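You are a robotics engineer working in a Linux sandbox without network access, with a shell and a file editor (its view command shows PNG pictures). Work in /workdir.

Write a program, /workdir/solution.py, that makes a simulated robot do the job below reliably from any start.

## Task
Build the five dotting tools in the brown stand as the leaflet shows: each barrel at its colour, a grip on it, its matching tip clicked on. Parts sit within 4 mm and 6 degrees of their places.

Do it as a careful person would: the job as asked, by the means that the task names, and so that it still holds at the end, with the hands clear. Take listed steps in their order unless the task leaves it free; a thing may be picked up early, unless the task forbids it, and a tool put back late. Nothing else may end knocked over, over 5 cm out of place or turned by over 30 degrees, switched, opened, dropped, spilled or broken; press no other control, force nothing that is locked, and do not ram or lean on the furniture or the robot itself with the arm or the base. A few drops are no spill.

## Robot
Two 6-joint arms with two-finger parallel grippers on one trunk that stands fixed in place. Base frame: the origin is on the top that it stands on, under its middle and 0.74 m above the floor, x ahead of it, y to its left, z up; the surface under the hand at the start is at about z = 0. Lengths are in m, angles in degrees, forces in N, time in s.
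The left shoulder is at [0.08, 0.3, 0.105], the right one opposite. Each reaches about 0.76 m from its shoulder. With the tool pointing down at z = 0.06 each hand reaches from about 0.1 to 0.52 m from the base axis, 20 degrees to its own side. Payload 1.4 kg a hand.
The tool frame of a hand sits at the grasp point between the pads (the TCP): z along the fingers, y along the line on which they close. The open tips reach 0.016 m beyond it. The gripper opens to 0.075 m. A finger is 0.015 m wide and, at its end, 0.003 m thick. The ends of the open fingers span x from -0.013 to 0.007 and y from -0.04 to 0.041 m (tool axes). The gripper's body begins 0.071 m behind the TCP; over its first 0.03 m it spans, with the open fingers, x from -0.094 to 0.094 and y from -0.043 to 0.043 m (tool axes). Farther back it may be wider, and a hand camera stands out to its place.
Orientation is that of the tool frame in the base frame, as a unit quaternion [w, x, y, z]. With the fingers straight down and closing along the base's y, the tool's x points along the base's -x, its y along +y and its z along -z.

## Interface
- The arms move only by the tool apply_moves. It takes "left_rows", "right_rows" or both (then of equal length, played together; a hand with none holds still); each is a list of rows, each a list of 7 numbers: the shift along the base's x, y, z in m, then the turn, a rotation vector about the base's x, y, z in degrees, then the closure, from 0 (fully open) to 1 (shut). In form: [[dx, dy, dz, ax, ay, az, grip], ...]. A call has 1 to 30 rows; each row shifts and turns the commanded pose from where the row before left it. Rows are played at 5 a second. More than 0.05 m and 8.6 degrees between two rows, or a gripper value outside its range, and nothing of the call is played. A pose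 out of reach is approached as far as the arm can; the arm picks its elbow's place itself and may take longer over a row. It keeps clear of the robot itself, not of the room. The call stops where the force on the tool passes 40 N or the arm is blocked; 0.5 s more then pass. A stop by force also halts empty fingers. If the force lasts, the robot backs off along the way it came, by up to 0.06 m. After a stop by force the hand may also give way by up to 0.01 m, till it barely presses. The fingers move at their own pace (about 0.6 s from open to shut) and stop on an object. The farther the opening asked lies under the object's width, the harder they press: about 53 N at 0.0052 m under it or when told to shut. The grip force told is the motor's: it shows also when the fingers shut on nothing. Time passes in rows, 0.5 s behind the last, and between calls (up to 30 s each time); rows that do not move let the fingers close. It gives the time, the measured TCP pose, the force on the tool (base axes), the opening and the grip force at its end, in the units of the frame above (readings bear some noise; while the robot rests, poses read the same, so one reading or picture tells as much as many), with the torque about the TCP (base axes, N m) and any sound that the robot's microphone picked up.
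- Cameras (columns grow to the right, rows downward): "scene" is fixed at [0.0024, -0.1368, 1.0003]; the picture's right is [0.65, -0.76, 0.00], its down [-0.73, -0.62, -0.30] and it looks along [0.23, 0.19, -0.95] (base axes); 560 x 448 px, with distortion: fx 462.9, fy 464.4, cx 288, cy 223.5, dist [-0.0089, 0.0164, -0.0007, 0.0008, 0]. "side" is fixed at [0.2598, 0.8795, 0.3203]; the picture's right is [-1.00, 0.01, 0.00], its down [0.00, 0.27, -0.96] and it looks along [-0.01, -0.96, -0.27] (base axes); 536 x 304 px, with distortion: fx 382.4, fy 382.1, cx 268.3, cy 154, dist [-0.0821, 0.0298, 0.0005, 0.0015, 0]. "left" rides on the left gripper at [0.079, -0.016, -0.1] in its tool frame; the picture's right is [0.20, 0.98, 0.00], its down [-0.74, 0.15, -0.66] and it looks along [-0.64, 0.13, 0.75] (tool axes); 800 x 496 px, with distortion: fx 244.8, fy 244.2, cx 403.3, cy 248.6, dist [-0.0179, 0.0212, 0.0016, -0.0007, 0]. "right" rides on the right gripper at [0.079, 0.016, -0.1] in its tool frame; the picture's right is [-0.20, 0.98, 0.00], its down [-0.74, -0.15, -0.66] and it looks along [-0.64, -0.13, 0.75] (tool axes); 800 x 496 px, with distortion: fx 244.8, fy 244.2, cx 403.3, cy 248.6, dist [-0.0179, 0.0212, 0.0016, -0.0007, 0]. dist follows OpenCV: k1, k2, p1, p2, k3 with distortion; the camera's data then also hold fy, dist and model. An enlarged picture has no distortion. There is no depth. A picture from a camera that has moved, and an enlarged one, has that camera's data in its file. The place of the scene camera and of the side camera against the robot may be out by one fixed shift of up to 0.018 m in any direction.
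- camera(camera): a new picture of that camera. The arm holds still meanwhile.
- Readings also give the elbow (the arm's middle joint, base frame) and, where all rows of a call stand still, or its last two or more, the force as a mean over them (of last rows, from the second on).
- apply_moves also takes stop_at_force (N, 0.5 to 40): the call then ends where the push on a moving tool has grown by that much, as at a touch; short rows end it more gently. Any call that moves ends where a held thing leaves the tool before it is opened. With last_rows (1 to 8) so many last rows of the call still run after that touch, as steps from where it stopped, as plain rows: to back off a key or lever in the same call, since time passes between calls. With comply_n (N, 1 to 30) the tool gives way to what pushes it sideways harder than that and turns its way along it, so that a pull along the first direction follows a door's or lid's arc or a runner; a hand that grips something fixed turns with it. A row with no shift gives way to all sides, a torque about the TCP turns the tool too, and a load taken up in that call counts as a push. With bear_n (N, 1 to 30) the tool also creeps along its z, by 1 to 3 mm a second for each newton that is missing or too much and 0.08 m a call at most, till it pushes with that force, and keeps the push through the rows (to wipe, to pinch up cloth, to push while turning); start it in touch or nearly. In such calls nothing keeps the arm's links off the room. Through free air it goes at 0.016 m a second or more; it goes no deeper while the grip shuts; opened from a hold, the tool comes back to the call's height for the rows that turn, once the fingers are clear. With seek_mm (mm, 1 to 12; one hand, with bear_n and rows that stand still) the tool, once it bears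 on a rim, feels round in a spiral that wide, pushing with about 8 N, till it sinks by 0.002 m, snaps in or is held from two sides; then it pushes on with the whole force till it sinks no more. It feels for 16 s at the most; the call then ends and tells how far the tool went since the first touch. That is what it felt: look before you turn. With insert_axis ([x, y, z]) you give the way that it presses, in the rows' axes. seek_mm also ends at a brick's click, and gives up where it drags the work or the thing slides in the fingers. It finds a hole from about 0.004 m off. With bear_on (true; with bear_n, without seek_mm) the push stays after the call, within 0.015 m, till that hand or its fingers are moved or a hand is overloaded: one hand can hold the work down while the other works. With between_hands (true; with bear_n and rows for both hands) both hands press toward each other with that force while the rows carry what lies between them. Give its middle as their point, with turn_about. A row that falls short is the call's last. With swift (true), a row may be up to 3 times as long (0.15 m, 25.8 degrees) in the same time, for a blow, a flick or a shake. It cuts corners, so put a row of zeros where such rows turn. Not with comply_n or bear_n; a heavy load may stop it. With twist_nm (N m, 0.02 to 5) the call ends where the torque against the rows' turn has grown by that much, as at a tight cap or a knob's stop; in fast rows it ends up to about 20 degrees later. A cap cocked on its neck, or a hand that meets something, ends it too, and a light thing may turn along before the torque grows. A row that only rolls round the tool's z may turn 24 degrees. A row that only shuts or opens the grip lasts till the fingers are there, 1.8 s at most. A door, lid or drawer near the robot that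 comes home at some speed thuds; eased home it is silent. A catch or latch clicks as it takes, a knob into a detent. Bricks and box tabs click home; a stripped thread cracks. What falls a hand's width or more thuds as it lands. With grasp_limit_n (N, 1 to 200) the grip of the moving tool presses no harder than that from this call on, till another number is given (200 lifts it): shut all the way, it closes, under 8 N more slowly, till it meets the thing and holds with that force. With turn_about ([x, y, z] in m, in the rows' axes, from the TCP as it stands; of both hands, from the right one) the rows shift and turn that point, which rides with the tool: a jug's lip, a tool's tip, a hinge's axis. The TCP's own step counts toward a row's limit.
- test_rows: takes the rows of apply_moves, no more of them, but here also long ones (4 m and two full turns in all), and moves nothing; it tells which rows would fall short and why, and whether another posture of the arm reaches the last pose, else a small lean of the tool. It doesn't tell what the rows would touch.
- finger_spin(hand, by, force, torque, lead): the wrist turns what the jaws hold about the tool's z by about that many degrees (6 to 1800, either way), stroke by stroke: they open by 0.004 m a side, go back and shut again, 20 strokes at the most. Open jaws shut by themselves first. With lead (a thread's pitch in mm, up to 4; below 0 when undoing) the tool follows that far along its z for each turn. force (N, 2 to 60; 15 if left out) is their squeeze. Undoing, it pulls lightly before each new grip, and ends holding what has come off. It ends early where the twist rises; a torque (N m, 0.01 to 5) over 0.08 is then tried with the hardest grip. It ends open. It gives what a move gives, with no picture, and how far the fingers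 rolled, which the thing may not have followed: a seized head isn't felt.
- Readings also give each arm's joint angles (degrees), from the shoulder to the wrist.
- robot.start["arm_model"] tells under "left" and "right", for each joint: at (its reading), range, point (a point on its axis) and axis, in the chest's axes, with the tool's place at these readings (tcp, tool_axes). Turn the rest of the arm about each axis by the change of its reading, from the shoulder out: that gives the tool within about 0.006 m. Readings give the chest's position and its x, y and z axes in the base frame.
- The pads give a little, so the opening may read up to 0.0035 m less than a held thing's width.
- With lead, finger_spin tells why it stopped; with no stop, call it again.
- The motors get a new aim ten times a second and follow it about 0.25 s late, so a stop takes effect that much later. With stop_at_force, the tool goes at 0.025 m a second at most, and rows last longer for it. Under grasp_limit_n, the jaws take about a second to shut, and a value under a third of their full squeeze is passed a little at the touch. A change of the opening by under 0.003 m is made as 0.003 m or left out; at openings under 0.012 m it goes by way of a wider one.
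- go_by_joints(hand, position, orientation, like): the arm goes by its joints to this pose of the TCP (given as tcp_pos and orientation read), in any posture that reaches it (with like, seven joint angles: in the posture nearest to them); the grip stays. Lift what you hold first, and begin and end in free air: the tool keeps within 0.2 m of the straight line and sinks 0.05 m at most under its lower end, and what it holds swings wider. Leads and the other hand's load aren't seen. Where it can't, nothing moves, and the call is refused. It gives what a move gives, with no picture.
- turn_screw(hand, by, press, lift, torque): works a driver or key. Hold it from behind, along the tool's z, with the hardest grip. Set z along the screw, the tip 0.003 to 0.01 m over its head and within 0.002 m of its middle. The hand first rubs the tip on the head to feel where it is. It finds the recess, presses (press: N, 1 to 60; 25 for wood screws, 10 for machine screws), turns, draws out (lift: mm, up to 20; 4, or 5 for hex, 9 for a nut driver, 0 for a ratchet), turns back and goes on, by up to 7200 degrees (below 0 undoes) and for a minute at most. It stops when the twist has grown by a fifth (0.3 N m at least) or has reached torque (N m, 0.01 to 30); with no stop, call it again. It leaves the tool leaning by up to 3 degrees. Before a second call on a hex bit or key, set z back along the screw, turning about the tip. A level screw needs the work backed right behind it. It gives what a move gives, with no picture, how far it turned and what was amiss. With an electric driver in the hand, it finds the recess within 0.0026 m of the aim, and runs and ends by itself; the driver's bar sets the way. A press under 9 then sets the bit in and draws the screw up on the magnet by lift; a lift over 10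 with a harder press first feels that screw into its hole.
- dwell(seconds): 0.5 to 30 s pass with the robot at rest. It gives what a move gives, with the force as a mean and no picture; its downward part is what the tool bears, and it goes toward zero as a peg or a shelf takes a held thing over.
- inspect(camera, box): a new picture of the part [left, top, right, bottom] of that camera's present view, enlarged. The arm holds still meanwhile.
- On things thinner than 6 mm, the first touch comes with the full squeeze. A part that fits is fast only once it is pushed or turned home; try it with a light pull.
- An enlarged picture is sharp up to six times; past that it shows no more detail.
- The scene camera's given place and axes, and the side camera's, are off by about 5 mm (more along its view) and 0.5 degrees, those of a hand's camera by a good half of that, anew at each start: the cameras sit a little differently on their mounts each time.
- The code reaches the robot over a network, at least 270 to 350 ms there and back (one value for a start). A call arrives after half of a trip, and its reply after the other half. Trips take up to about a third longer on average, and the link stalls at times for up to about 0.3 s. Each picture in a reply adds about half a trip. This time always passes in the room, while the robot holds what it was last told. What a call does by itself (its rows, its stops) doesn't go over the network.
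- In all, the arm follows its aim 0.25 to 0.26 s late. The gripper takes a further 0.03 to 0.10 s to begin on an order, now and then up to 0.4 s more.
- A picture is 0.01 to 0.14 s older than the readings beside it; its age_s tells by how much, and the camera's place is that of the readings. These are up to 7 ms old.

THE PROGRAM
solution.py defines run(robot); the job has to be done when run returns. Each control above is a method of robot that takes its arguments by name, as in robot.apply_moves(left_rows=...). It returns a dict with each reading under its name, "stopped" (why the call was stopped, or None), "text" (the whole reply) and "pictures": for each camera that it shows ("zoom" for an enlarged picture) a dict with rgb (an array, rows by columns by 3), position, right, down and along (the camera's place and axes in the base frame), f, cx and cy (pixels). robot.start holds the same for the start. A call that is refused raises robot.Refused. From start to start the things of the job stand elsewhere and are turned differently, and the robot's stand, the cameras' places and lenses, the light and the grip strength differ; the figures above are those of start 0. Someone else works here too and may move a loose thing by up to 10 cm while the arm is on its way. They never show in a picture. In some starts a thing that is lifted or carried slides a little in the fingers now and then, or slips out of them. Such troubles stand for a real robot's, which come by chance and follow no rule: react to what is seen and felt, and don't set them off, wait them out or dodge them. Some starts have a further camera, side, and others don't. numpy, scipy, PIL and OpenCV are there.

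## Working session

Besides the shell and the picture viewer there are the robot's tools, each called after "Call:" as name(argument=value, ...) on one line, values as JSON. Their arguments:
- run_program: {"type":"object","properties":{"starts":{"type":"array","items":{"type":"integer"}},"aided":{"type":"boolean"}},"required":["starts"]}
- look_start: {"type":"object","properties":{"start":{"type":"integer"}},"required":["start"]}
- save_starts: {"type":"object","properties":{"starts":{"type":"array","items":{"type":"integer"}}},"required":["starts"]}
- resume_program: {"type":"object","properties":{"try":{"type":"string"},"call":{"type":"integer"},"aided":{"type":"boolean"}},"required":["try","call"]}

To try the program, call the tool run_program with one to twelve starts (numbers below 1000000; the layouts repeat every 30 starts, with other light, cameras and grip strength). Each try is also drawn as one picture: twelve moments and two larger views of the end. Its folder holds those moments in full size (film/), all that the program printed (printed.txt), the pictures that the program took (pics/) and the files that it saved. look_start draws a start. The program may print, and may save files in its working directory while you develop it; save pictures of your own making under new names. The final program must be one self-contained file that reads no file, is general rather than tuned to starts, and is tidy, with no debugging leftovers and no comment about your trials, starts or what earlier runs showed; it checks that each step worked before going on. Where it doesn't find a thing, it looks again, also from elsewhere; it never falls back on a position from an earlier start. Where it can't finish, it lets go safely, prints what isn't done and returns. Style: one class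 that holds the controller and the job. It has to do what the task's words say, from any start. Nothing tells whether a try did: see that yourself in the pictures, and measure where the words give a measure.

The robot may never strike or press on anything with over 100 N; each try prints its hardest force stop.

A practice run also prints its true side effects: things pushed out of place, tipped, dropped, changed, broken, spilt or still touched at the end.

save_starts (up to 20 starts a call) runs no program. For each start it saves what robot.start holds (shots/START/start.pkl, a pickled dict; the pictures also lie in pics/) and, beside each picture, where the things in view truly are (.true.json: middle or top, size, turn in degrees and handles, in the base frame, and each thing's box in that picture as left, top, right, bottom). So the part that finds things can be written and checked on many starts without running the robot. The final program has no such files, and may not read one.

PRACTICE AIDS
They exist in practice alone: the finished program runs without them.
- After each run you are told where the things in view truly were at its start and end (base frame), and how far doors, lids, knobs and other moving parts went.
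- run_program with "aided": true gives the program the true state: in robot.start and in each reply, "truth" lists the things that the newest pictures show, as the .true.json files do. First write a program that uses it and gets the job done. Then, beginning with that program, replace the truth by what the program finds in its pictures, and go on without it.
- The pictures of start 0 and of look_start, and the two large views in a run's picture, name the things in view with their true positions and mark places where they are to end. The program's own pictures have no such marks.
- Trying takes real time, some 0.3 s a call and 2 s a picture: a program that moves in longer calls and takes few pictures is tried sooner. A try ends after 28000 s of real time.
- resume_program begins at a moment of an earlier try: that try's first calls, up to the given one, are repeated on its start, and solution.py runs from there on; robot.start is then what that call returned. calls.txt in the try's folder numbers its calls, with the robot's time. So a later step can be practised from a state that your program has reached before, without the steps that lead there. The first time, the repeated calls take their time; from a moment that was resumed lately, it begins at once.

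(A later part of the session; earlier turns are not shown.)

```bash
cd /workdir; cat src/30_motion.py src/40_calibrate.py
```

```text
    # ----- Keeping clear -----

    def spheres(self, hand, joints, opening, laden=False):
        """The centres (by posture) and radii of spheres for the hand, its load if laden, and last the arm's links."""
        arm = self.arms[hand]
        tools, points, _ = self.true_forward(hand, joints)
        local = hand_spheres(opening, arm.mount[:3, 3])
        if laden and arm.held:
            load = part_spheres(arm.held.kind)
            local = np.vstack([local, np.column_stack([place(arm.in_hand, load[:, :3]), load[:, 3]])])
        links = [points[:, 4], points[:, 3]]
        links += [points[:, k] + share * (points[:, k + 1] - points[:, k])
                  for k in (2, 1) for share in (0.8, 0.6, 0.4, 0.2, 0)]
        centres = np.concatenate([place(tools, local[:, :3]), np.stack(links, 1)], 1)
        return centres, np.r_[local[:, 3], np.full(LINK_SPHERES, 42 * MM)]

    def other_arm(self, hand):
        other = OTHER[hand]
        centres, radii = self.spheres(other, self.joints(other), self.opening(other), laden=True)
        return centres[0], radii

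    def room_distance(self, points, skip=()):
        """The distance from points to the table, the post, the board with what it bears, and the parts."""
        distances = [points[..., 2], np.hypot(points[..., 0], points[..., 1]) - POST_RADIUS]
        if self.stand:
            distances.append(box_distance(within(self.stand.pose, points), STAND_BOX))
            local = within(self.stand.pose if self.board is None else self.board, points)
            distances += [box_distance(local, box) for box in BOARD_BOXES]
            leaflet = (local - LEAFLET_FOOT) @ turn(LEAFLET_LEAN * LEFT)
            distances.append(box_distance(leaflet, LEAFLET_BOX) - 5 * MM)
        result = np.min(distances, axis=0)
        for part in self.parts:
            if not among(part, skip):
                near = np.abs(points - middle(part)).max(-1) < (0.11 if part.kind == "barrel" else 0.07)
                result[near] = np.minimum(result[near], part_distance(points[near], part) - 2 * MM)
        return result

    def clearance(self, hand, joints, opening, skip=(), arm_spheres=None, floor=None):
        """How far each posture keeps from the room, from the arm's own base and from the other arm's spheres.

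        With a floor, the hand is on its way: it and its load keep above that height too.
        """
        arm = self.arms[hand]
        centres, radii = self.spheres(hand, joints, opening, laden=floor is not None)
        distance = self.room_distance(centres, [*skip, arm.held])
        own = centres[:, :-LINK_SPHERES]
        base = arm.points[0] * (1, 1, 0) + arm.errors[BASE_ERRORS]
        limits = [box_distance(own - base, box) - 6 * MM for box in BASE_BOXES]
        limits += [np.linalg.norm(own - centres[:, [k]], axis=-1) - 42 * MM for k in range(-5, 0)]
        distance[:, :-LINK_SPHERES] = np.min([distance[:, :-LINK_SPHERES], *limits], axis=0)
        if arm_spheres:
            apart = (cdist(centres.reshape(-1, 3), arm_spheres[0]) - arm_spheres[1]).min(1)
            distance = np.minimum(distance, apart.reshape(distance.shape) - ARM_GAP)
        if floor is not None:
            distance = np.minimum(distance, centres[..., 2] - floor)
        return (distance - radii).min(1)

    def plan_path(self, hand, goal):
        """Postures that lead to the goal by straight moves of the joints, or None."""
        arm, start = self.arms[hand], self.joints(hand)
        others, opening = self.other_arm(hand), self.opening(hand)

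        def clearance(joints):
            return self.clearance(hand, joints, opening, arm_spheres=others, floor=TRAVEL_FLOOR)

        ends = np.array([start, goal])
        at_ends = clearance(ends) - 2 * MM

        def free(joints):
            needed = (at_ends + 0.03 * cdist(joints * JOINT_WEIGHTS, ends * JOINT_WEIGHTS)).min(1)
            return clearance(joints) > np.minimum(needed, TRAVEL_GAP)

        def free_between(a, b):
            return free(np.linspace(a, b, 3 + int(np.linalg.norm((b - a) * JOINT_WEIGHTS) / 0.02))).all()

        if free_between(start, goal):
            return ends
        tools = self.forward(hand, ends)[0]
        moved = [shifted(tools, rise * UP - back * tools[:, :3, 2]) for rise in (0, 0.03, 0.06, 0.1, 0.15)
                 for back in (0, 0.04, 0.08)]
        raised, margins = self.inverse(hand, np.concatenate(moved[1:]))
        mixed = start + self.random.uniform(size=(250, 6)) * (goal - start)
        mixed += self.random.normal(size=(250, 6)) * self.random.uniform(0.05, 0.5, (250, 1))
        nodes = np.vstack([raised[margins > 0], np.clip(mixed, *(arm.limits + (3 * DEG, -3 * DEG)).T)])
        nodes = np.vstack([ends, nodes[free(nodes)]])
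        costs, checked = cdist(nodes * JOINT_WEIGHTS, nodes * JOINT_WEIGHTS) + 0.15, set()
        for _ in range(400):
            lengths, before = dijkstra(costs, indices=0, return_predecessors=True)
            if np.isinf(lengths[1]):
                break
            route = [1]
            while route[0]:
                route.insert(0, before[route[0]])
            for leg in set(zip(route, route[1:])) - checked:
                if not free_between(*nodes[list(leg)]):
                    costs[leg] = np.inf
                    break
                checked.add(leg)
            else:
                return nodes[route]
        return None

    # ----- Moving -----

    def play(self, hand, twists, **options):
        """Plays twists as rows. Returns why they were stopped, if they were."""
        arm = self.arms[hand]
        rows = [[*twist[:3].tolist(), *(twist[3:] / DEG).tolist(), arm.closure] for twist in twists]
        for chunk in np.array_split(np.arange(len(rows)), -(-len(rows) // 30)):
            reply = self.robot.apply_moves(**{hand + "_rows": [rows[k] for k in chunk]}, **options)
            self.readings.update(reply)
            if arm.held:
                arm.held.clicked |= any(sound in (reply.get("heard") or "") for sound in ("snap", "click"))
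                arm.held.pose = self.tool_pose(hand) @ arm.in_hand
                if not self.feels(hand, arm.held):
                    raise RuntimeError(f"the {arm.held.colour} {arm.held.kind} slipped out of the fingers")
            if reply["stopped"]:
                return reply["stopped"]
        return None

    def set_opening(self, hand, opening, **options):
        closure = float(np.clip(1 - opening / FULL_OPENING, 0, 1))
        if closure != self.arms[hand].closure:
            self.arms[hand].closure = closure
            self.play(hand, np.zeros((1, 6)), **options)

    def twist_to(self, hand, target):
        """The twist that takes the tool to a true pose."""
        return twist_between(self.read_pose(hand), self.forward(hand, self.reach(hand, target)[0])[0][0])

    def move_by(self, hand, twist, step=15 * MM, **options):
        count = int(1 + max(np.linalg.norm(twist[:3]) / step, np.linalg.norm(twist[3:]) / (4 * DEG)))
        return self.play(hand, np.tile(twist / count, (count, 1)), **options)

    def glide(self, hand, target, **options):
        """Moves the tool in a straight line to a true pose. Returns why it was stopped, if it was."""
        return self.move_by(hand, self.twist_to(hand, target), **options)

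    def rise(self, hand, height, **options):
        """Moves the tool straight up, or down. Returns how far it went."""
        start = self.tool_pose(hand)
        self.glide(hand, shifted(start, height * UP), **options)
        return self.tool_pose(hand)[2, 3] - start[2, 3]

    def travel(self, hand, goal, make_way=True):
        """Takes the arm to a posture through free air; the other arm makes way if it has to."""
        if np.abs(goal - self.joints(hand)).max() < 0.7 * DEG:
            return
        if make_way:
            self.make_way(hand, goal)
        path = self.plan_path(hand, goal)
        if path is None and make_way:
            self.rest(OTHER[hand])
            path = self.plan_path(hand, goal)
        if path is None:
            raise RuntimeError(f"the {hand} arm finds no free way")
        twists = []
        for start, end in zip(path, path[1:]):
            tools = self.forward(hand, np.linspace(start, end, 200))[0]
            shifts, turns = np.linalg.norm(twist_between(tools[:-1], tools[1:]).reshape(-1, 2, 3), axis=2).T
            covered = np.r_[0, np.cumsum(np.maximum(shifts / (32 * MM), turns / (7.8 * DEG)))]
            speeds = np.r_[0, 0.5, np.ones(int(covered[-1])), 0.5]
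            shares = np.interp(np.cumsum(speeds) / speeds.sum() * covered[-1], covered, np.linspace(0, 1, 200))
            tools = self.forward(hand, start + np.outer(shares, end - start))[0]
            twists += list(twist_between(tools[:-1], tools[1:]))
        stopped = self.play(hand, twists)
        missed = twist_between(self.read_pose(hand), self.forward(hand, goal)[0][0])
        if stopped or np.linalg.norm(missed[:3]) > 20 * MM:
            raise RuntimeError(f"the {hand} arm did not get there: {stopped}")

    def make_way(self, hand, postures):
        """Sends the other arm to its rest if it is where this arm has to be."""
        centres, radii = self.spheres(hand, postures, self.opening(hand), laden=True)
        others, other_radii = self.other_arm(hand)
        apart = (cdist(centres.reshape(-1, 3), others) - other_radii).min(1).reshape(-1, len(radii)) - radii
        if apart.min() < ARM_GAP:
            self.rest(OTHER[hand])

    def rest(self, hand):
        goal = self.reach(hand, pose(heading(0, 30 * DEG), (0.33, 0.33 * SIDE[hand], 0.22)))[0][0]
        self.travel(hand, goal, make_way=False)

    def viewpoint(self, hand, points, cost, distances=(0.14, 0.22), hands=(), arm_spheres=None, skip=()):
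        """The posture, the present one or another, from which the hand's camera sees the points at the least cost.

        The cost is a function of the tools' poses and of the directions from the points to the camera.
        """
        arm, count, uniform = self.arms[hand], 6000, self.random.uniform
        points = np.reshape(points, (-1, 3))
        target = points.mean(0)
        rotations = heading(uniform(-np.pi, np.pi, count), uniform(-30, 85, count) * DEG)
        looks = unit(np.column_stack([uniform(-0.45, 0, count), uniform(-0.7, 0.7, count), np.ones(count)]))
        reaches = arm.mount[:3, 3] + looks * uniform(*distances, (count, 1))
        tools = pose(rotations, target - np.einsum("nij,nj->ni", rotations, reaches))
        joints, margins = self.reach(hand, tools)
        joints = np.vstack([self.joints(hand), joints[margins > 4 * DEG]])
        tools = np.concatenate([self.tool_pose(hand)[None], tools[margins > 4 * DEG]])
        cameras = tools @ arm.mount
        eyes = cameras[:, :3, 3]
        local = place(np.linalg.inv(cameras), points)
        pixels = local[..., :2] / np.maximum(local[..., 2:], MM) * arm.focal + arm.centre
        costs = cost(tools, unit(eyes - target)) + 0.3 * np.linalg.norm((joints - joints[0]) * JOINT_WEIGHTS, axis=1)
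        costs += 2 * ((pixels < 12) | (pixels > arm.size - 12)).any(-1).mean(-1)
        costs += 3 * np.linalg.norm(eyes - target, axis=1)
        costs[0] -= 0.25
        best, least = None, np.inf
        for batch in np.array_split(np.argsort(costs), 1 + len(costs) // 60):
            if costs[batch[0]] > least:
                break
            clear = self.clearance(hand, joints[batch], self.opening(hand), (), arm_spheres, TRAVEL_FLOOR - 15 * MM)
            for k in batch[clear > np.where(batch == 0, 4 * MM, 8 * MM)]:
                if costs[k] < least:
                    sights = self.sight_clearance(eyes[k], points, [(tools[k], self.opening(hand)), *hands], skip)
                    total = costs[k] + 3 * np.clip(1 - sights / MM, 0, 1).mean()
                    best, least = (joints[k], total) if total < least else (best, least)
        return best

    # ----- The stand and the calibration -----

    def look_down(self, hand, points, border, distances=(0.2, 0.26)):
        """A picture from above of the points and so much around them, if the arm can take one."""
        goal = self.viewpoint(hand, points, lambda tools, eyes: 4 * (1 - eyes[:, 2]), distances, skip=self.parts)
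        if goal is None:
            return None
        self.travel(hand, goal)
        return self.photograph(hand, points, border)

    @staticmethod
    def row_of_dots(view):
        """The stand's pose and its holes by colour, if the picture shows five dots of the five colours in a row."""
        dots = []
        for colour in COLOURS:
            for pixels in blobs(membership(view, colour) > 0.5, 25):
                centre, radius = cv2.minEnclosingCircle(np.float32(on_level(view, pixels, STAND_TOP)[:, :2] / MM))
                if abs(radius * MM - DOT_RADIUS) < 2.5 * MM:
                    dots.append((colour, np.array([*centre, 0]) * MM + STAND_TOP * UP))
        for (_, first), (_, last) in permutations(dots, 2):
            along, length = unit(last - first), np.linalg.norm(last - first)
            row = [colour for spot in np.linspace(first, last, 5) for colour, dot in dots
                   if np.linalg.norm(dot - spot) < 5 * MM]
            if along[1] > 0 and sorted(row) == sorted(COLOURS) and abs(length / HOLE_SPACING - 4) < 0.4:
                axes = np.column_stack([np.cross(along, UP), along, UP])
                holes = {colour: (k - 2) * HOLE_SPACING * LEFT for k, colour in enumerate(row)}
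                return Record(kind="stand", holes=holes, pose=pose(axes, (first + last) / 2 - axes @ (DOT_OFFSET * AHEAD)))
        return None

    def find_stand(self):
        """Looks for the stand from one place after another."""
        for x, y in STAND_SPOTS:
            for hand in sorted(self.arms, key=lambda hand: bool(self.arms[hand].held)):
                points = np.column_stack(grid([x - 0.04, x + 0.04], y + np.linspace(-0.2, 0.2, 5), [STAND_TOP]))
                view = self.look_down(hand, points, 0.04, (0.22, 0.3))
                stand = view and self.row_of_dots(view)
                if stand:
                    return stand, view
        raise RuntimeError("the stand was not found")

    def calibrate_camera(self, hand):
        """Finds how the camera sits on the hand from its picture of the fingers."""
        arm = self.arms[hand]
        tips = np.array([(0, side * self.opening(hand) / 2, FINGER_END / 2) for side in (-1, 1)])
        view = self.photograph(hand, place(self.tool_pose(hand), tips), 14 * MM)
        arm.read_mount = np.linalg.inv(self.read_pose(hand)) @ view.read
        view.pose, view.spread = arm.read_mount, spread(ERROR_SIZES[-6], ERROR_SIZES[-1])
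        fingers = Record(kind="fingers", pose=np.eye(4), opening=self.opening(hand))
        if self.fit([view], [fingers], [FIXED], 7 * MM).min() < 0.7:
            return False
        arm.mount = view.pose
        arm.errors[MOUNT_ERRORS] = twist_between(arm.read_mount, arm.mount)
        slots = arm.slots[MOUNT_ERRORS]
        self.covariance[np.ix_(slots, slots)] = view.doubt + spread(0.4 * MM, 0.1 * DEG)
        return True

    def sight_stand(self, hand, azimuth, pitch):
        """Moves the hand to about this heading and measures where its camera is against the stand."""
        points = place(self.stand.pose, [hole + offset for hole in self.stand.holes.values()
                                         for offset in (DOT_OFFSET, 0)])

        def cost(tools, eyes):
            off = np.linalg.norm(turn_vector(tools[:, :3, :3] @ heading(azimuth, pitch).T), axis=1)
            return 6 * off + 20 * np.maximum(0.4 - eyes[:, 2], 0)

        goal = self.viewpoint(hand, points, cost, (0.15, 0.22))
        if goal is None:
            return None
        self.travel(hand, goal)
        camera, terms, _ = self.camera_model(hand, self.joints(hand))
        terms = carry(self.stand.pose[:3, 3] - camera[:3, 3])[:3] @ terms
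        reach = np.clip(2.5 * np.sqrt(np.trace(terms @ self.covariance @ terms.T)), 8 * MM, 45 * MM)
        view = self.photograph(hand, points, 8 * MM + reach / 2)
        for search in (reach, 4 * MM):
            view.spread = spread(30 * MM, 10 * DEG) if search < reach else 4 * view.spread
            support = self.fit([view], [self.stand], [FIXED], search).min()
        view.on_stand = np.linalg.inv(self.stand.pose) @ view.pose
        return view if support > 0.75 else None

    def calibrate(self):
        """Learns the arms' errors, and the stand's place, from pictures of the stand from all sides."""
        for hand in self.arms:
            for y in (0.4, 0.25, 0.5, 0.15):
                if self.calibrate_camera(hand):
                    break
                self.look_down(hand, np.array([0.25, y * SIDE[hand], 0]), 0)
            else:
                raise RuntimeError(f"the {hand} camera does not show its fingers")
        self.stand = self.find_stand()[0]
        stiffness, first_stand = np.linalg.inv(self.covariance), self.stand.pose
        expected, views = np.concatenate([arm.errors for arm in self.arms.values()]), []
        for hand in self.arms:
            for azimuth, pitch in CALIBRATION_HEADINGS:
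                view = self.sight_stand(hand, -SIDE[hand] * azimuth * DEG, pitch * DEG)
                views += [view] if view else []
                for _ in range(3):
                    strayed = np.r_[np.concatenate([arm.errors for arm in self.arms.values()]) - expected,
                                    twist_between(first_stand, self.stand.pose)]
                    information, pull = stiffness.copy(), -stiffness @ strayed
                    for view in views:
                        camera, terms, noise = self.camera_model(view.hand, view.joints)
                        weighted = terms.T @ np.linalg.inv(noise + view.doubt)
                        information += weighted @ terms
                        pull += weighted @ twist_between(camera, self.stand.pose @ view.on_stand)
                    self.covariance = np.linalg.inv(information)
                    change = self.covariance @ pull
                    self.stand.pose = twisted(self.stand.pose, change[-6:])
                    for arm in self.arms.values():
                        arm.errors += change[arm.slots]
                        arm.mount = twisted(arm.read_mount, arm.errors[MOUNT_ERRORS])
            if sum(view.hand == hand for view in views) < 3:
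                raise RuntimeError(f"the {hand} arm could not be calibrated")
        self.board, self.last_seen = self.stand.pose, self.stand.pose[:3, 3]
```

```bash
cd /workdir; cat src/50_parts.py src/60_plan.py
```

```text
    # ----- Finding the parts -----

    def level_at(self, point):
        """The height of what a loose part would rest on there, and the distance to the edge of that."""
        for frame, box in ((self.stand.pose, STAND_BOX), (self.board, BOARD_BOXES[0])):
            outside = box_distance(within(frame, point)[:2], box[:, :2])
            if outside < 0:
                return frame[2, 3] + box[1, 2], -outside
        return self.board[2, 3] - STAND_TOP, outside

    def guesses(self, view, kind, colour, pixels):
        """The ways of resting that would best give a patch of the picture."""
        patch = cv2.convexHull(np.float32(pixels))
        centre = (pixels.min(0) + pixels.max(0)) / 2
        level = self.level_at(on_level(view, centre, self.stand.pose[2, 3] + 7 * MM))[0]
        if level < self.stand.pose[2, 3] - 5 * MM:
            level = self.level_at(on_level(view, centre, BOARD_TOP + 7 * MM))[0]
        length = PROFILES[kind][-1, 0]
        bore = enclosed(pixels) if kind == "grip" else []
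        if len(bore) > 0.06 * len(pixels):
            foot = on_level(view, bore.mean(0), level + length) - length * UP
            return [new_part(kind, colour, UP, foot)]
        stances = [(UP, length / 2)] + [(unit(flat - LYING_SLOPES[kind] * UP), height)
                                        for flat in circle(72 if kind == "barrel" else 24)
                                        for height in LYING_HEIGHTS[kind]]
        rated = []
        for axis, height in stances:
            part = new_part(kind, colour, axis, on_level(view, centre, level + height) - length / 2 * axis)
            shape = silhouette(view, part)
            drift = np.float32(centre - (shape.min(0) + shape.max(0))[0] / 2)
            part.pose[:3, 3] = on_level(view, centre + drift, level + height) - length / 2 * axis
            shape += drift
            shared = cv2.intersectConvexConvex(shape, patch)[0]
            rated.append((shared / (cv2.contourArea(shape) + cv2.contourArea(patch) - shared), part))
        chosen = []
        for overlap, part in sorted(rated, key=lambda pair: -pair[0]):
            alike = [part.pose[:3, 2] @ other.pose[:3, 2] for other in chosen]
            if overlap > 0.45 and len(chosen) < 3 and all((abs(a) if kind == "grip" else a) < 0.8 for a in alike):
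                chosen.append(part)
        return chosen

    def measure(self, part, view, reach):
        """Fits a resting part to a picture. Returns the share of its outline that the picture bears out."""
        on_edge = self.level_at(middle(part))[1] < 8 * MM + PROFILES[part.kind][-1, 0] / 2
        lean = 0.3 if abs(part.pose[2, 2]) > 0.99 else 8 if on_edge else 2
        lever = carry(part.pose[:3, 3] - middle(part))
        doubt = spread(MM * np.array([8, 8, 4 if on_edge or part.kind == "barrel" else 1.2]), DEG * np.array([lean, lean, 15]))
        view.spread = FIXED
        support = self.fit([view], [part], [lever @ doubt @ lever.T], reach)[0, 0]
        return support * min(1, self.share_in_view(view, part, 0) / 0.7)

    def settle(self, part):
        """Sets a part that was seen a little over or under the table's, the board's or the stand's top down on it."""
        gaps = self.board[2, 3] - STAND_TOP + np.array([0, BOARD_TOP, STAND_TOP]) - part_points(part)[:, 2].min()
        gap = min(gaps, key=abs)
        part.pose = shifted(part.pose, gap * (abs(gap) < 5 * MM) * UP)

    def detect(self, view):
        """Brings what is known of the loose parts up to date with a picture."""
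        dots = place(self.stand.pose, [hole + DOT_OFFSET for hole in self.stand.holes.values()])
        known = [part for part in self.parts if self.is_loose(part)]
        self.parts = [part for part in self.parts if not self.is_loose(part)]
        taken = [(part.kind, part.colour) for part in self.parts if part.kind != "grip"]
        found = [Record(**vars(part)) for part in known if self.share_in_view(view, part, 0) > 0.7]
        for colour in (*COLOURS, "white"):
            kinds = [kind for kind in PROFILES if (kind == "grip") == (colour == "white") and (kind, colour) not in taken]
            for pixels in patches(view, colour):
                spot = on_level(view, pixels.mean(0), dots[0, 2])
                if np.linalg.norm(dots - spot, axis=1).min() > 4 * MM and within(self.board, spot)[0] < 0.25:
                    found += [part for kind in kinds for part in self.guesses(view, kind, colour, pixels)]
        for part in found:
            part.quality = self.measure(part, view, 5 * MM)
        shown = []
        for part in sorted(found, key=lambda part: -part.quality):
            centre = project(view, middle(part))
            covered = [cv2.pointPolygonTest(silhouette(view, other), centre, False) > 0 for other in shown + self.parts]
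            if part.quality > LEAST_QUALITY and not any(covered) and not any(same(part, other) for other in shown):
                self.settle(part)
                shown.append(part)
        self.parts += shown
        for part in known:
            twin = next((other for other in shown if same(part, other)), None)
            if twin:
                self.forget(twin)
                if twin.quality > part.quality - 0.15 or not same_place(part, twin):
                    part.pose, part.quality = twin.pose, twin.quality
            if twin or self.share_in_view(view, part, 8 * MM) < 0.9:
                self.parts.append(part)

    def share_in_view(self, view, part, margin):
        """The share of a part's outline that lies so far inside the picture and clear of what might hide it."""
        eye = view.pose[:3, 3]
        points = place(part.pose, np.vstack([edge[0] for edge in part_outline(part, eye)]))
        pixels, border = project(view, points), 3 + margin * view.focal / np.linalg.norm(middle(part) - eye)
        inside = ((pixels > border) & (pixels < view.size - border)).all(1)
        return np.mean(inside & (self.sight_clearance(eye, points, view.hands, [part]) > max(margin / 2, 0.6 * MM)))

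    def is_loose(self, part):
        return not part.seat and not among(part, [arm.held for arm in self.arms.values()])

    def loose_parts(self, kind, colour):
        return [part for part in self.parts
                if self.is_loose(part) and part.kind == kind and part.colour in (colour, "white")]

    def forget(self, part):
        self.parts = [other for other in self.parts if other is not part]

    def lose(self, part):
        """Gives up what is known of a part, except where to look for it."""
        self.forget(part)
        self.last_seen, self.part_missing = middle(part), True

    def scan(self, spot, radius=0.1):
        """Looks for parts around a spot with the nearer hand that is free."""
        points = spot * (1, 1, 0) + BOARD_TOP * UP + radius * circle(6)
        for hand in sorted(self.arms, key=lambda hand: -SIDE[hand] * (spot[1] - 0.02)):
            if not self.arms[hand].held:
                self.set_opening(hand, FULL_OPENING)
                view = self.look_down(hand, points, 35 * MM)
                if view:
                    return self.detect(view)

    def search(self, kind, colour, near):
        """The loose parts that can serve; if none is known, looks near a point and then everywhere."""
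        spots = place(self.board, np.pad(SEARCH_SPOTS, ((0, 0), (0, 1))))
        spots = [near, *sorted(spots, key=lambda spot: np.linalg.norm(spot - near))]
        for spot in spots:
            if self.loose_parts(kind, colour):
                break
            self.scan(spot + np.r_[self.random.uniform(-0.02, 0.02, 2), 0])
        return self.loose_parts(kind, colour)

    # ----- Choosing how to hold a part -----

    def built(self, kind, colour):
        """The part of this kind that has been set on the tool of this colour, or None."""
        return next((part for part in self.parts if (part.kind, part.seat) == (kind, colour)), None)

    def tool_parts(self, colour):
        return [part for part in self.parts if part.seat == colour]

    def seat_pose(self, kind, colour):
        """Where a part of this kind is to end in the tool of this colour."""
        height = SEAT_HEIGHTS[kind] - ENTRY_DEPTHS["barrel"]
        return self.stand.pose @ pose(np.eye(3), self.stand.holes[colour] + height * UP)

    def cheapest(self, hand, ways, costs, opening, skip, slack=0):
        """The cost and the index of the best of the tool's ways (columns), each given from its end backward.

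        With slack, a way that was chosen before still passes when it has become a little tighter.
        """
        joints, margins = self.reach(hand, ways)
        joints, margins = joints.reshape(len(ways), -1, 6), margins.reshape(len(ways), -1).min(0)
        bends = (joints[0] - self.arms[hand].at)[:, 4:] ** 2 @ (0.5, 0.1)
        reachable = margins > (3 - 2 * slack) * DEG
        costs = costs + bends + np.where(reachable, np.maximum(1.2 - margins / (12 * DEG), 0) ** 2, np.inf)
        best = np.inf, None
        for batch in np.array_split(np.argsort(costs), 1 + len(costs) // 6):
            if len(batch) and costs[batch[0]] < best[0]:
                clear = self.clearance(hand, joints[:, batch].reshape(-1, 6), opening, skip)
                clear = clear.reshape(len(ways), -1).min(0) / MM
                totals = costs[batch] + np.where(clear > -1.5 * slack, np.maximum(1 - clear / 2, 0) ** 2, np.inf)
                best = min(best, (totals.min(), batch[totals.argmin()]), key=lambda choice: choice[0])
        return best

    def best_take(self, hand, part, grasp, near=None):
        """The cost of taking a resting part with a grasp, the part's frame, and the grasp spun about its axis."""
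        origin, axis = part.pose[:3, 3], part.pose[:3, 2]
        frames = [pose_along(axis, origin)]
        if part.kind == "grip":
            frames.append(pose_along(-axis, origin + PROFILES["grip"][-1, 0] * axis))
        options = [(frame, spun) for frame in frames for spun in SPINS @ grasp
                   if abs((frame @ spun)[2, 1]) < 0.55 and (frame @ spun)[2, 2] < -0.4]
        if not options:
            return np.inf, None
        tools = np.array([frame @ spun for frame, spun in options])
        costs = 4 * abs(tools[:, 2, 1])
        if near is not None:
            costs += 2 * np.linalg.norm(twist_between(near, tools)[:, 3:], axis=1)
        cost, best = self.cheapest(hand, way_down(tools), costs, open_width(part.kind), [part], near is not None)
        return cost, None if best is None else options[best]

    def best_seating(self, hand, kind, colour, grasp, slack=0):
        """The cost of seating a part that is held with this grasp, and the tool's pose then."""
        tools = self.seat_pose(kind, colour) @ SPINS @ grasp
        cost, best = self.cheapest(hand, way_down(tools), 0, open_width(kind), self.tool_parts(colour), slack)
        return cost, None if best is None else tools[best]

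    def plan_take(self, part, colour=None):
        """The best way to take a part straight to its seat on a tool, or with no colour merely to lift it; or None."""
        best = Record(cost=np.inf)
        for own_cost, grasp in grasps(part.kind, for_seating=bool(colour)):
            for hand in self.arms if own_cost < best.cost else ():
                across = SIDE[hand] * (middle(part)[1] - self.stand.pose[1, 3]) < 0
                cost = own_cost + across + self.best_take(hand, part, grasp)[0]
                if colour and cost < best.cost:
                    cost += self.best_seating(hand, part.kind, colour, grasp)[0]
                if cost < best.cost:
                    best = Record(cost=cost, hand=hand, part=part, grasp=grasp, direct=bool(colour))
        return best if best.cost < np.inf else None

    def plan_laying(self, hand, colour=None):
        """The tool's pose for laying the held part on a clear spot, if it can be, one that it can be seated from."""
        part, grasp = self.arms[hand].held, np.linalg.inv(self.arms[hand].in_hand)
        length = PROFILES[part.kind][-1, 0]
        stances = [(unit(flat - LYING_SLOPES[part.kind] * UP), LYING_HEIGHTS[part.kind][0]) for flat in circle(12)]
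        stances.sort(key=lambda stance: -stance[0][0])
        stances += [(UP, length / 2)] if part.kind != "barrel" else []
        x, y = grid(MM * np.array([-70, -30, 10, 50]), MM * np.r_[-330:-150:40, -80:81:80, 170:350:40])
        spots = place(self.board, np.column_stack([x, y, 0 * x + BOARD_TOP - STAND_TOP]))
        handy = self.stand.pose[:3, 3] + 0.19 * SIDE[hand] * LEFT
        fallback = None
        for spot in sorted(spots, key=lambda spot: np.linalg.norm(spot - handy)):
            for axis, height in stances:
                laid = new_part(part.kind, part.colour, axis, spot + height * UP - length / 2 * axis)
                if self.room_distance(part_points(laid) * (1, 1, 0) + 27 * MM * UP, [part]).min() > 17 * MM:
                    take = self.best_take(hand, laid, shifted(grasp, -3 * MM * grasp[:3, 2]))[1]
                    if take:
                        tool = take[0] @ shifted(take[1], 3 * MM * take[1][:3, 2])
                        fallback = tool if fallback is None else fallback
                        if not colour or self.plan_take(laid, colour):
                            return tool
        return fallback

    def wrist_give(self, hand, tools, force):
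        """The twists by which the soft wrist gives way at these poses of the tool to a force on the fingers' ends."""
        tools, points, axes = self.true_forward(hand, self.reach(hand, tools)[0])
        points, axes = points[:, 3:], axes[:, 3:]
        angles = WRIST_COMPLIANCE * np.cross(axes, place(tools, [10 * MM * UP]) - points) @ force
        motions = np.concatenate([np.cross(axes, tools[:, None, :3, 3] - points), axes], -1)
        return np.einsum("nj,njk->nk", angles, motions)

    def plan_press(self, part):
        """The hand and its way, from the end backward, to a hold from above with the wrist in line with the push."""
        upright = pose(np.eye(3), place(part.pose, HOLDS[part.kind].press_height * MM * UP))
        ways = np.array([np.concatenate([upright @ SPINS @ grasp_at(pitch + 20 * DEG * out, -25 * MM * out, 30 * MM * out)
                                         for pitch in PRESS_PITCHES]) for out in (0, 0.3, 0.65, 1)])
        choices = []
        for hand in self.arms:
            bends = np.linalg.norm(self.wrist_give(hand, ways[0], 10 * UP)[:, 3:], axis=1)
            cost, best = self.cheapest(hand, ways, bends / DEG, open_width(part.kind), self.tool_parts(part.seat))
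            choices += [] if best is None else [(cost, hand, ways[:, best])]
        if not choices:
            raise RuntimeError(f"no hand can get at the {part.seat} tool from above")
        return min(choices, key=lambda choice: choice[0])[1:]
```

```bash
cd /workdir; cat src/70_handle.py
```

```text
    # ----- Taking a part and laying it down -----

    def feels(self, hand, part):
        """Whether the shut fingers are about as far apart as the part is wide."""
        return -4 * MM < self.opening(hand) - HOLDS[part.kind].width * MM < 3.5 * MM

    def held_spread(self, hand, slide):
        """How far a held part may be from where it is thought to be: it cannot move toward a finger."""
        tool = self.tool_pose(hand)
        lever = carry(self.arms[hand].held.pose[:3, 3] - place(tool, 10 * MM * UP))
        return lever @ spread((slide, 0.5 * MM, slide), DEG * np.array([0.7, 5, 0.7]), tool[:3, :3]) @ lever.T

    def close_on(self, hand, part):
        """Shuts the fingers on a part, which that brings to their middle."""
        self.set_opening(hand, 0)
        if not self.feels(hand, part):
            self.lose(part)
            raise RuntimeError(f"the fingers did not get hold of the {part.colour} {part.kind}")
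        in_hand = np.linalg.inv(self.tool_pose(hand)) @ part.pose
        height = within(in_hand, 10 * MM * UP)[2]
        axis = unit(in_hand[:3, 2] * (1, 0, 1))
        self.arms[hand].in_hand = pose_along(axis, place(in_hand, height * UP) * (1, 0, 1) - height * axis)
        self.arms[hand].held, part.pose = part, self.tool_pose(hand) @ self.arms[hand].in_hand

    def let_go(self, hand, away=None):
        """Opens the fingers a little and takes them to a pose, or straight up."""
        part, self.arms[hand].held = self.arms[hand].held, None
        self.set_opening(hand, open_width(part.kind))
        self.glide(hand, shifted(self.tool_pose(hand), HOVER * UP) if away is None else away)

    def take(self, plan):
        """Picks a part up, looking at it and its neighbours on the way down and at it in the fingers.

        Returns False, with the hand still empty, if the part turns out not to lie as the plan has it.
        """
        hand, part, arm = plan.hand, plan.part, self.arms[plan.hand]
        self.set_opening(hand, open_width(part.kind))
        hover = shifted(np.matmul(*self.best_take(hand, part, plan.grasp)[1]), HOVER * UP)
        self.travel(hand, self.reach(hand, hover)[0][0])
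        self.last_seen = middle(part)
        self.detect(self.photograph(hand, part_points(part), 30 * MM))
        if not among(part, self.parts):
            self.scan(self.last_seen)
            return False
        take = self.best_take(hand, part, plan.grasp, hover)[1]
        if not take or np.linalg.norm(middle(part) - self.last_seen) > 20 * MM:
            return False
        part.pose, grasp = take
        change = twist_between(hover, shifted(part.pose @ grasp, HOVER * UP))
        if np.linalg.norm(change * (1, 1, 0, 0.03, 0.03, 0.03)) > 7 * MM:
            self.glide(hand, shifted(part.pose @ grasp, HOVER * UP))
        self.glide(hand, shifted(part.pose @ grasp, 20 * MM * UP), stop_at_force=15)
        if self.measure(part, self.photograph(hand, part_points(part), 10 * MM), 6 * MM) < LEAST_QUALITY - 0.1:
            self.lose(part)
            raise RuntimeError(f"the {part.colour} {part.kind} is not where it was")
        part.pose = pose_along(part.pose[:3, 2], part.pose[:3, 3])
        for _ in range(2):
            self.glide(hand, part.pose @ grasp, step=8 * MM, stop_at_force=12)
            if np.linalg.norm((self.tool_pose(hand) - part.pose @ grasp)[:3, 3]) < 1.2 * MM:
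                break
        self.close_on(hand, part)
        self.rise(hand, HOVER)
        view = self.photograph(hand, part_points(part), 10 * MM)
        view.spread = FIXED
        self.fit([view], [part], [self.held_spread(hand, 2 * MM)], 6 * MM)
        arm.in_hand = np.linalg.inv(self.tool_pose(hand)) @ part.pose
        return True

    def lay_down(self, hand, colour=None):
        """Lays the held part on the board, if it can be, so that it can be taken to its seat on a tool."""
        part, tool = self.arms[hand].held, self.plan_laying(hand, colour)
        if tool is None:
            raise RuntimeError(f"there is no room to lay the {part.colour} {part.kind} down")
        self.travel(hand, self.reach(hand, shifted(tool, HOVER * UP))[0][0])
        self.glide(hand, shifted(tool, 12 * MM * UP))
        self.glide(hand, tool, step=4 * MM, stop_at_force=10)
        self.let_go(hand)
        part.quality = 0

    # ----- Looking at a seat -----

    def move_stand(self, new):
        """Follows the stand, which slides on the board, with all that it bears."""
        moved = twist_between(self.stand.pose, new) * (1, 1, 0, 0, 0, 1)
        change = twisted(self.stand.pose, moved) @ np.linalg.inv(self.stand.pose)
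        for thing in (self.stand, *(part for part in self.parts if part.seat)):
            thing.pose = change @ thing.pose

    def find_stand_again(self):
        stand, view = self.find_stand()
        self.move_stand(stand.pose)
        view.spread = FIXED
        stand.pose = self.stand.pose
        if self.fit([view], [stand], [spread(MM * np.array([4, 4, 1]), DEG * np.array([0.3, 0.3, 2]))], 6 * MM) > 0.5:
            self.move_stand(stand.pose)

    def watch(self, hand, kind, colour, other_tools):
        """Takes a hand to where its camera sees a seat, crosswise to the other's view and clear of its poses."""
        other = OTHER[hand]
        entry = place(self.seat_pose(kind, colour), ENTRY_DEPTHS[kind] * UP)
        points = entry + np.outer(MM * np.array([0.5, 60, 115] if kind == "barrel" else [-45, -4, 3, 22]), UP)
        across = unit(((other_tools[0] @ self.arms[other].mount)[:3, 3] - entry) * (1, 1, 0))
        centres, radii = self.spheres(other, self.reach(other, other_tools)[0], open_width(kind))

        def cost(tools, eyes):
            tried = sum(3 * np.exp((eyes @ sight - 1) / 0.04) for sight in self.poor_sights)
            return 4 * (unit(eyes * (1, 1, 0)) @ across) ** 2 + 4 * (eyes[:, 2] - 0.25) ** 2 + tried

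        self.set_opening(hand, FULL_OPENING)
        goal = self.viewpoint(hand, points, cost, (0.12, 0.2), [(other_tools[0], self.opening(other))],
                              (centres.reshape(-1, 3), np.tile(radii, len(other_tools))),
                              [*self.tool_parts(colour), self.arms[other].held])
        if goal is None:
            raise RuntimeError(f"the {hand} camera finds no place to watch the {colour} tool from")
        self.travel(hand, goal, make_way=False)

    def go_to_seat(self, hand, kind, colour, way):
        """Brings a hand to the beginning of its way to a seat, given from the end backward, and the other to watch."""
        self.make_way(hand, self.reach(hand, way)[0])
        self.travel(hand, self.reach(hand, way[-1])[0][0])
        self.watch(OTHER[hand], kind, colour, way)

    def compare(self, hand, part, colour, doubt, reach):
        """Measures a part and what takes it with both cameras. Returns the seat, or None if they were not made out.

        The hand's own camera is taken as right, so that its moves can go by the result.
        """
        seat = self.seat_pose(part.kind, colour)
        entry = place(seat, ENTRY_DEPTHS[part.kind] * UP)
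        if part.kind == "barrel":
            taker, taker_doubt = self.stand, spread((reach / 2, reach / 2, MM), DEG * np.array([0.3, 0.3, 1]))
            points = entry + np.array([DOT_OFFSET, -DOT_OFFSET / 2])
        else:
            taker = self.built("barrel", colour)
            taker.pose = self.seat_pose("barrel", colour)
            lever = carry(taker.pose[:3, 3] - entry)
            taker_doubt = lever @ spread((reach / 2, reach / 2, MM), 0.7 * DEG) @ lever.T
            points = entry - np.outer((0, 45 * MM), UP)
        views = [self.photograph(name, np.vstack([points, part_points(part)]), 6 * MM + reach) for name in (hand, OTHER[hand])]
        views[0].spread, views[1].spread = FIXED, views[1].spread + spread(1 * MM, 0.2 * DEG)
        taker_before, part_before = taker.pose, part.pose
        support = self.fit(views, [part, taker], [doubt, taker_doubt], reach)
        change, taker.pose = taker.pose @ np.linalg.inv(taker_before), taker_before
        self.report(change @ seat, part, support)
        if support[0, 0] < 0.2 or support[1].min() < 0.35 or support.max(0).min() < 0.6:
            part.pose = part_before
            self.poor_sights.append(unit(views[1].pose[:3, 3] - entry))
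            return None
        moved = change @ self.stand.pose if taker is self.stand else shifted(self.stand.pose, place(change, entry) - entry)
        measured = part.pose
        self.move_stand(moved)
        part.pose = measured
        return change @ seat

    def report(self, seat, part, support):
        pass

    def look_at_held(self, hand, colour, reaches):
        """Measures the held part against its seat, looking farther afield if need be. Returns the seat."""
        arm = self.arms[hand]
        for reach in reaches:
            seat = self.compare(hand, arm.held, colour, self.held_spread(hand, reach / 2), reach)
            if seat is not None:
                arm.in_hand = np.linalg.inv(self.tool_pose(hand)) @ arm.held.pose
                return seat
        self.seat_missing = True
        raise RuntimeError(f"the {arm.held.kind} and its seat on the {colour} tool were not made out")

    def look_at_seated(self, hand, part):
        """Measures a part that has been let go on its seat. Returns the seat, or None if the part is not on it."""
        for reach in (6 * MM, 14 * MM):
            seat = self.compare(hand, part, part.seat, spread(reach / 2, 6 * DEG if part.kind == "tip" else DEG), reach)
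            if seat is not None:
                off = within(seat, part.pose[:3, 3])
                part.height = off[2]
                return seat if np.hypot(*off[:2]) < 3 * MM and off[2] < ENTRY_DEPTHS[part.kind] + MM else None
        return None

    # ----- Seating a part -----

    def aim(self, hand, seat, height):
        """The tool's pose that puts the held part upright on the seat's axis, so high above the seat."""
        part = self.arms[hand].held
        righted = turn(np.cross(part.pose[:3, 2], seat[:3, 2])) @ part.pose[:3, :3]
        return pose(righted, place(seat, height * UP)) @ np.linalg.inv(self.arms[hand].in_hand)

    def line_up(self, hand, colour, seat):
        """Brings the held part to just above what takes it. Returns its height over the seat."""
        part = self.arms[hand].held
        wanted = ENTRY_DEPTHS[part.kind] + 2 * MM
        for leeway in np.linspace(1, 2, 8):
            self.glide(hand, self.aim(hand, seat, wanted))
            seat = self.look_at_held(hand, colour, (3 * MM, 8 * MM))
            off, tilt = within(seat, part.pose[:3, 3]), np.linalg.norm(np.cross(part.pose[:3, 2], seat[:3, 2]))
            if max(np.hypot(*off[:2]) / ENTRY_TOLERANCES[part.kind], abs(off[2] - wanted) / (2 * MM), tilt / DEG) < leeway:
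                return off[2]
        raise RuntimeError(f"the {part.kind} could not be lined up with the {colour} tool")

    def feel_in(self, hand, colour):
        """Rubs the held part, which bears lightly on its rim, in circles till it is in. Returns its height, or None."""
        part = self.arms[hand].held
        inside = ENTRY_DEPTHS[part.kind] - (1.2 if part.kind == "tip" else 3) * MM
        for radius in (0, 1.5 * MM, 3 * MM):
            if radius:
                loop = np.vstack([0 * UP, radius * circle(8), radius * AHEAD, 0 * UP])
                self.play(hand, np.pad(np.diff(loop, axis=0), ((0, 0), (0, 3))))
            off = within(self.look_at_held(hand, colour, (4 * MM, 8 * MM)), part.pose[:3, 3])
            if np.hypot(*off[:2]) < 2.5 * MM and off[2] < inside:
                return off[2]
        return None

    def enter(self, hand, colour):
        """Gets the held part started in or on what takes it. Returns its height over the seat.

        A tip needs a push for that, and then sticks: in doubt it is let go, as lifting it would draw the barrel out.
        """
        part = self.arms[hand].held
        for _ in range(3):
            height = self.line_up(hand, colour, self.look_at_held(hand, colour, (6 * MM, 14 * MM)))
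            depth = height - ENTRY_DEPTHS[part.kind] + 5 * MM
            self.rise(hand, -depth, step=3 * MM)
            if part.kind == "tip":
                part.seat, give = colour, self.wrist_give(hand, self.tool_pose(hand), TIP_START_FORCE * UP)[0]
                self.move_by(hand, -give, step=8 * MM)
                try:
                    height = self.feel_in(hand, colour)
                finally:
                    self.move_by(hand, give, step=8 * MM)
            else:
                height = self.feel_in(hand, colour)
            if height is not None:
                part.seat = colour
                return height
            part.seat = None
            self.rise(hand, depth + 5 * MM)
        raise RuntimeError(f"the {part.kind} does not go onto the {colour} tool")

    def seat_part(self, hand, colour):
        """Carries the held part to its seat, slides it as far as it goes lightly, and lets go."""
        part = self.arms[hand].held
        seated = self.best_seating(hand, part.kind, colour, np.linalg.inv(self.arms[hand].in_hand), slack=1)[1]
        if seated is None:
            return self.lay_down(hand, colour)
        entry = ENTRY_DEPTHS[part.kind]
        over = [shifted(seated, (entry + more) * UP) for more in (2 * MM, 18 * MM)]
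        self.go_to_seat(hand, part.kind, colour, np.array([over[0], *way_down(seated), over[1]]))
        height = self.enter(hand, colour)
        for _ in range(0 if part.kind == "tip" else 5):
            depth = min(height, 14 * MM)
            went = -self.rise(hand, -depth, step=5 * MM, stop_at_force=10)
            height -= went
            if height < 2 * MM or went < depth / 2:
                break
        self.let_go(hand)
        self.check(hand, part)

    def check(self, hand, part):
        """Makes sure that a part is on its seat; if it is not made out, the other hand looks from elsewhere."""
        if self.look_at_seated(hand, part) is None:
            self.watch(OTHER[hand], part.kind, part.seat, self.tool_pose(hand)[None])
            if self.look_at_seated(hand, part) is None:
                self.lose(part)
                raise RuntimeError(f"the {part.kind} is not on the {part.seat} tool")

    def press(self, hand, seat):
        """Pushes the held part down in steps that keep it upright, till it clicks or the force is full; eases off."""
        part = self.arms[hand].held
        height = within(seat, part.pose[:3, 3])[2]
        self.glide(hand, self.aim(hand, seat, height), step=3 * MM)
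        strain = np.r_[height * UP, 0, 0, 0]
        for _ in range(25):
            twist = self.twist_to(hand, self.aim(hand, seat, within(seat, part.pose[:3, 3])[2] - 3.5 * MM))
            stopped = self.move_by(hand, twist, step=3 * MM)
            strain += twist
            if stopped or part.clicked or self.readings[hand + "_wrist_force"][2] > HOLDS[part.kind].force:
                break
        if not stopped:
            self.move_by(hand, -strain, step=8 * MM)

    def press_home(self, part):
        """Takes a part that is not yet home on its seat from above, and presses it down."""
        hand, way = self.plan_press(part)
        expected = place(part.pose, HOLDS[part.kind].press_height * MM * UP)
        self.set_opening(hand, open_width(part.kind))
        self.go_to_seat(hand, part.kind, part.seat, way)
        self.check(hand, part)
        if self.is_done(part.kind, part.seat):
            return
        way = shifted(way, place(part.pose, HOLDS[part.kind].press_height * MM * UP) - expected)
        self.glide(hand, way[1])
        self.glide(hand, way[0], step=5 * MM)
        self.close_on(hand, part)
        self.press(hand, self.look_at_held(hand, part.seat, (4 * MM, 8 * MM)))
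        self.let_go(hand, way[-1])
        self.check(hand, part)
```

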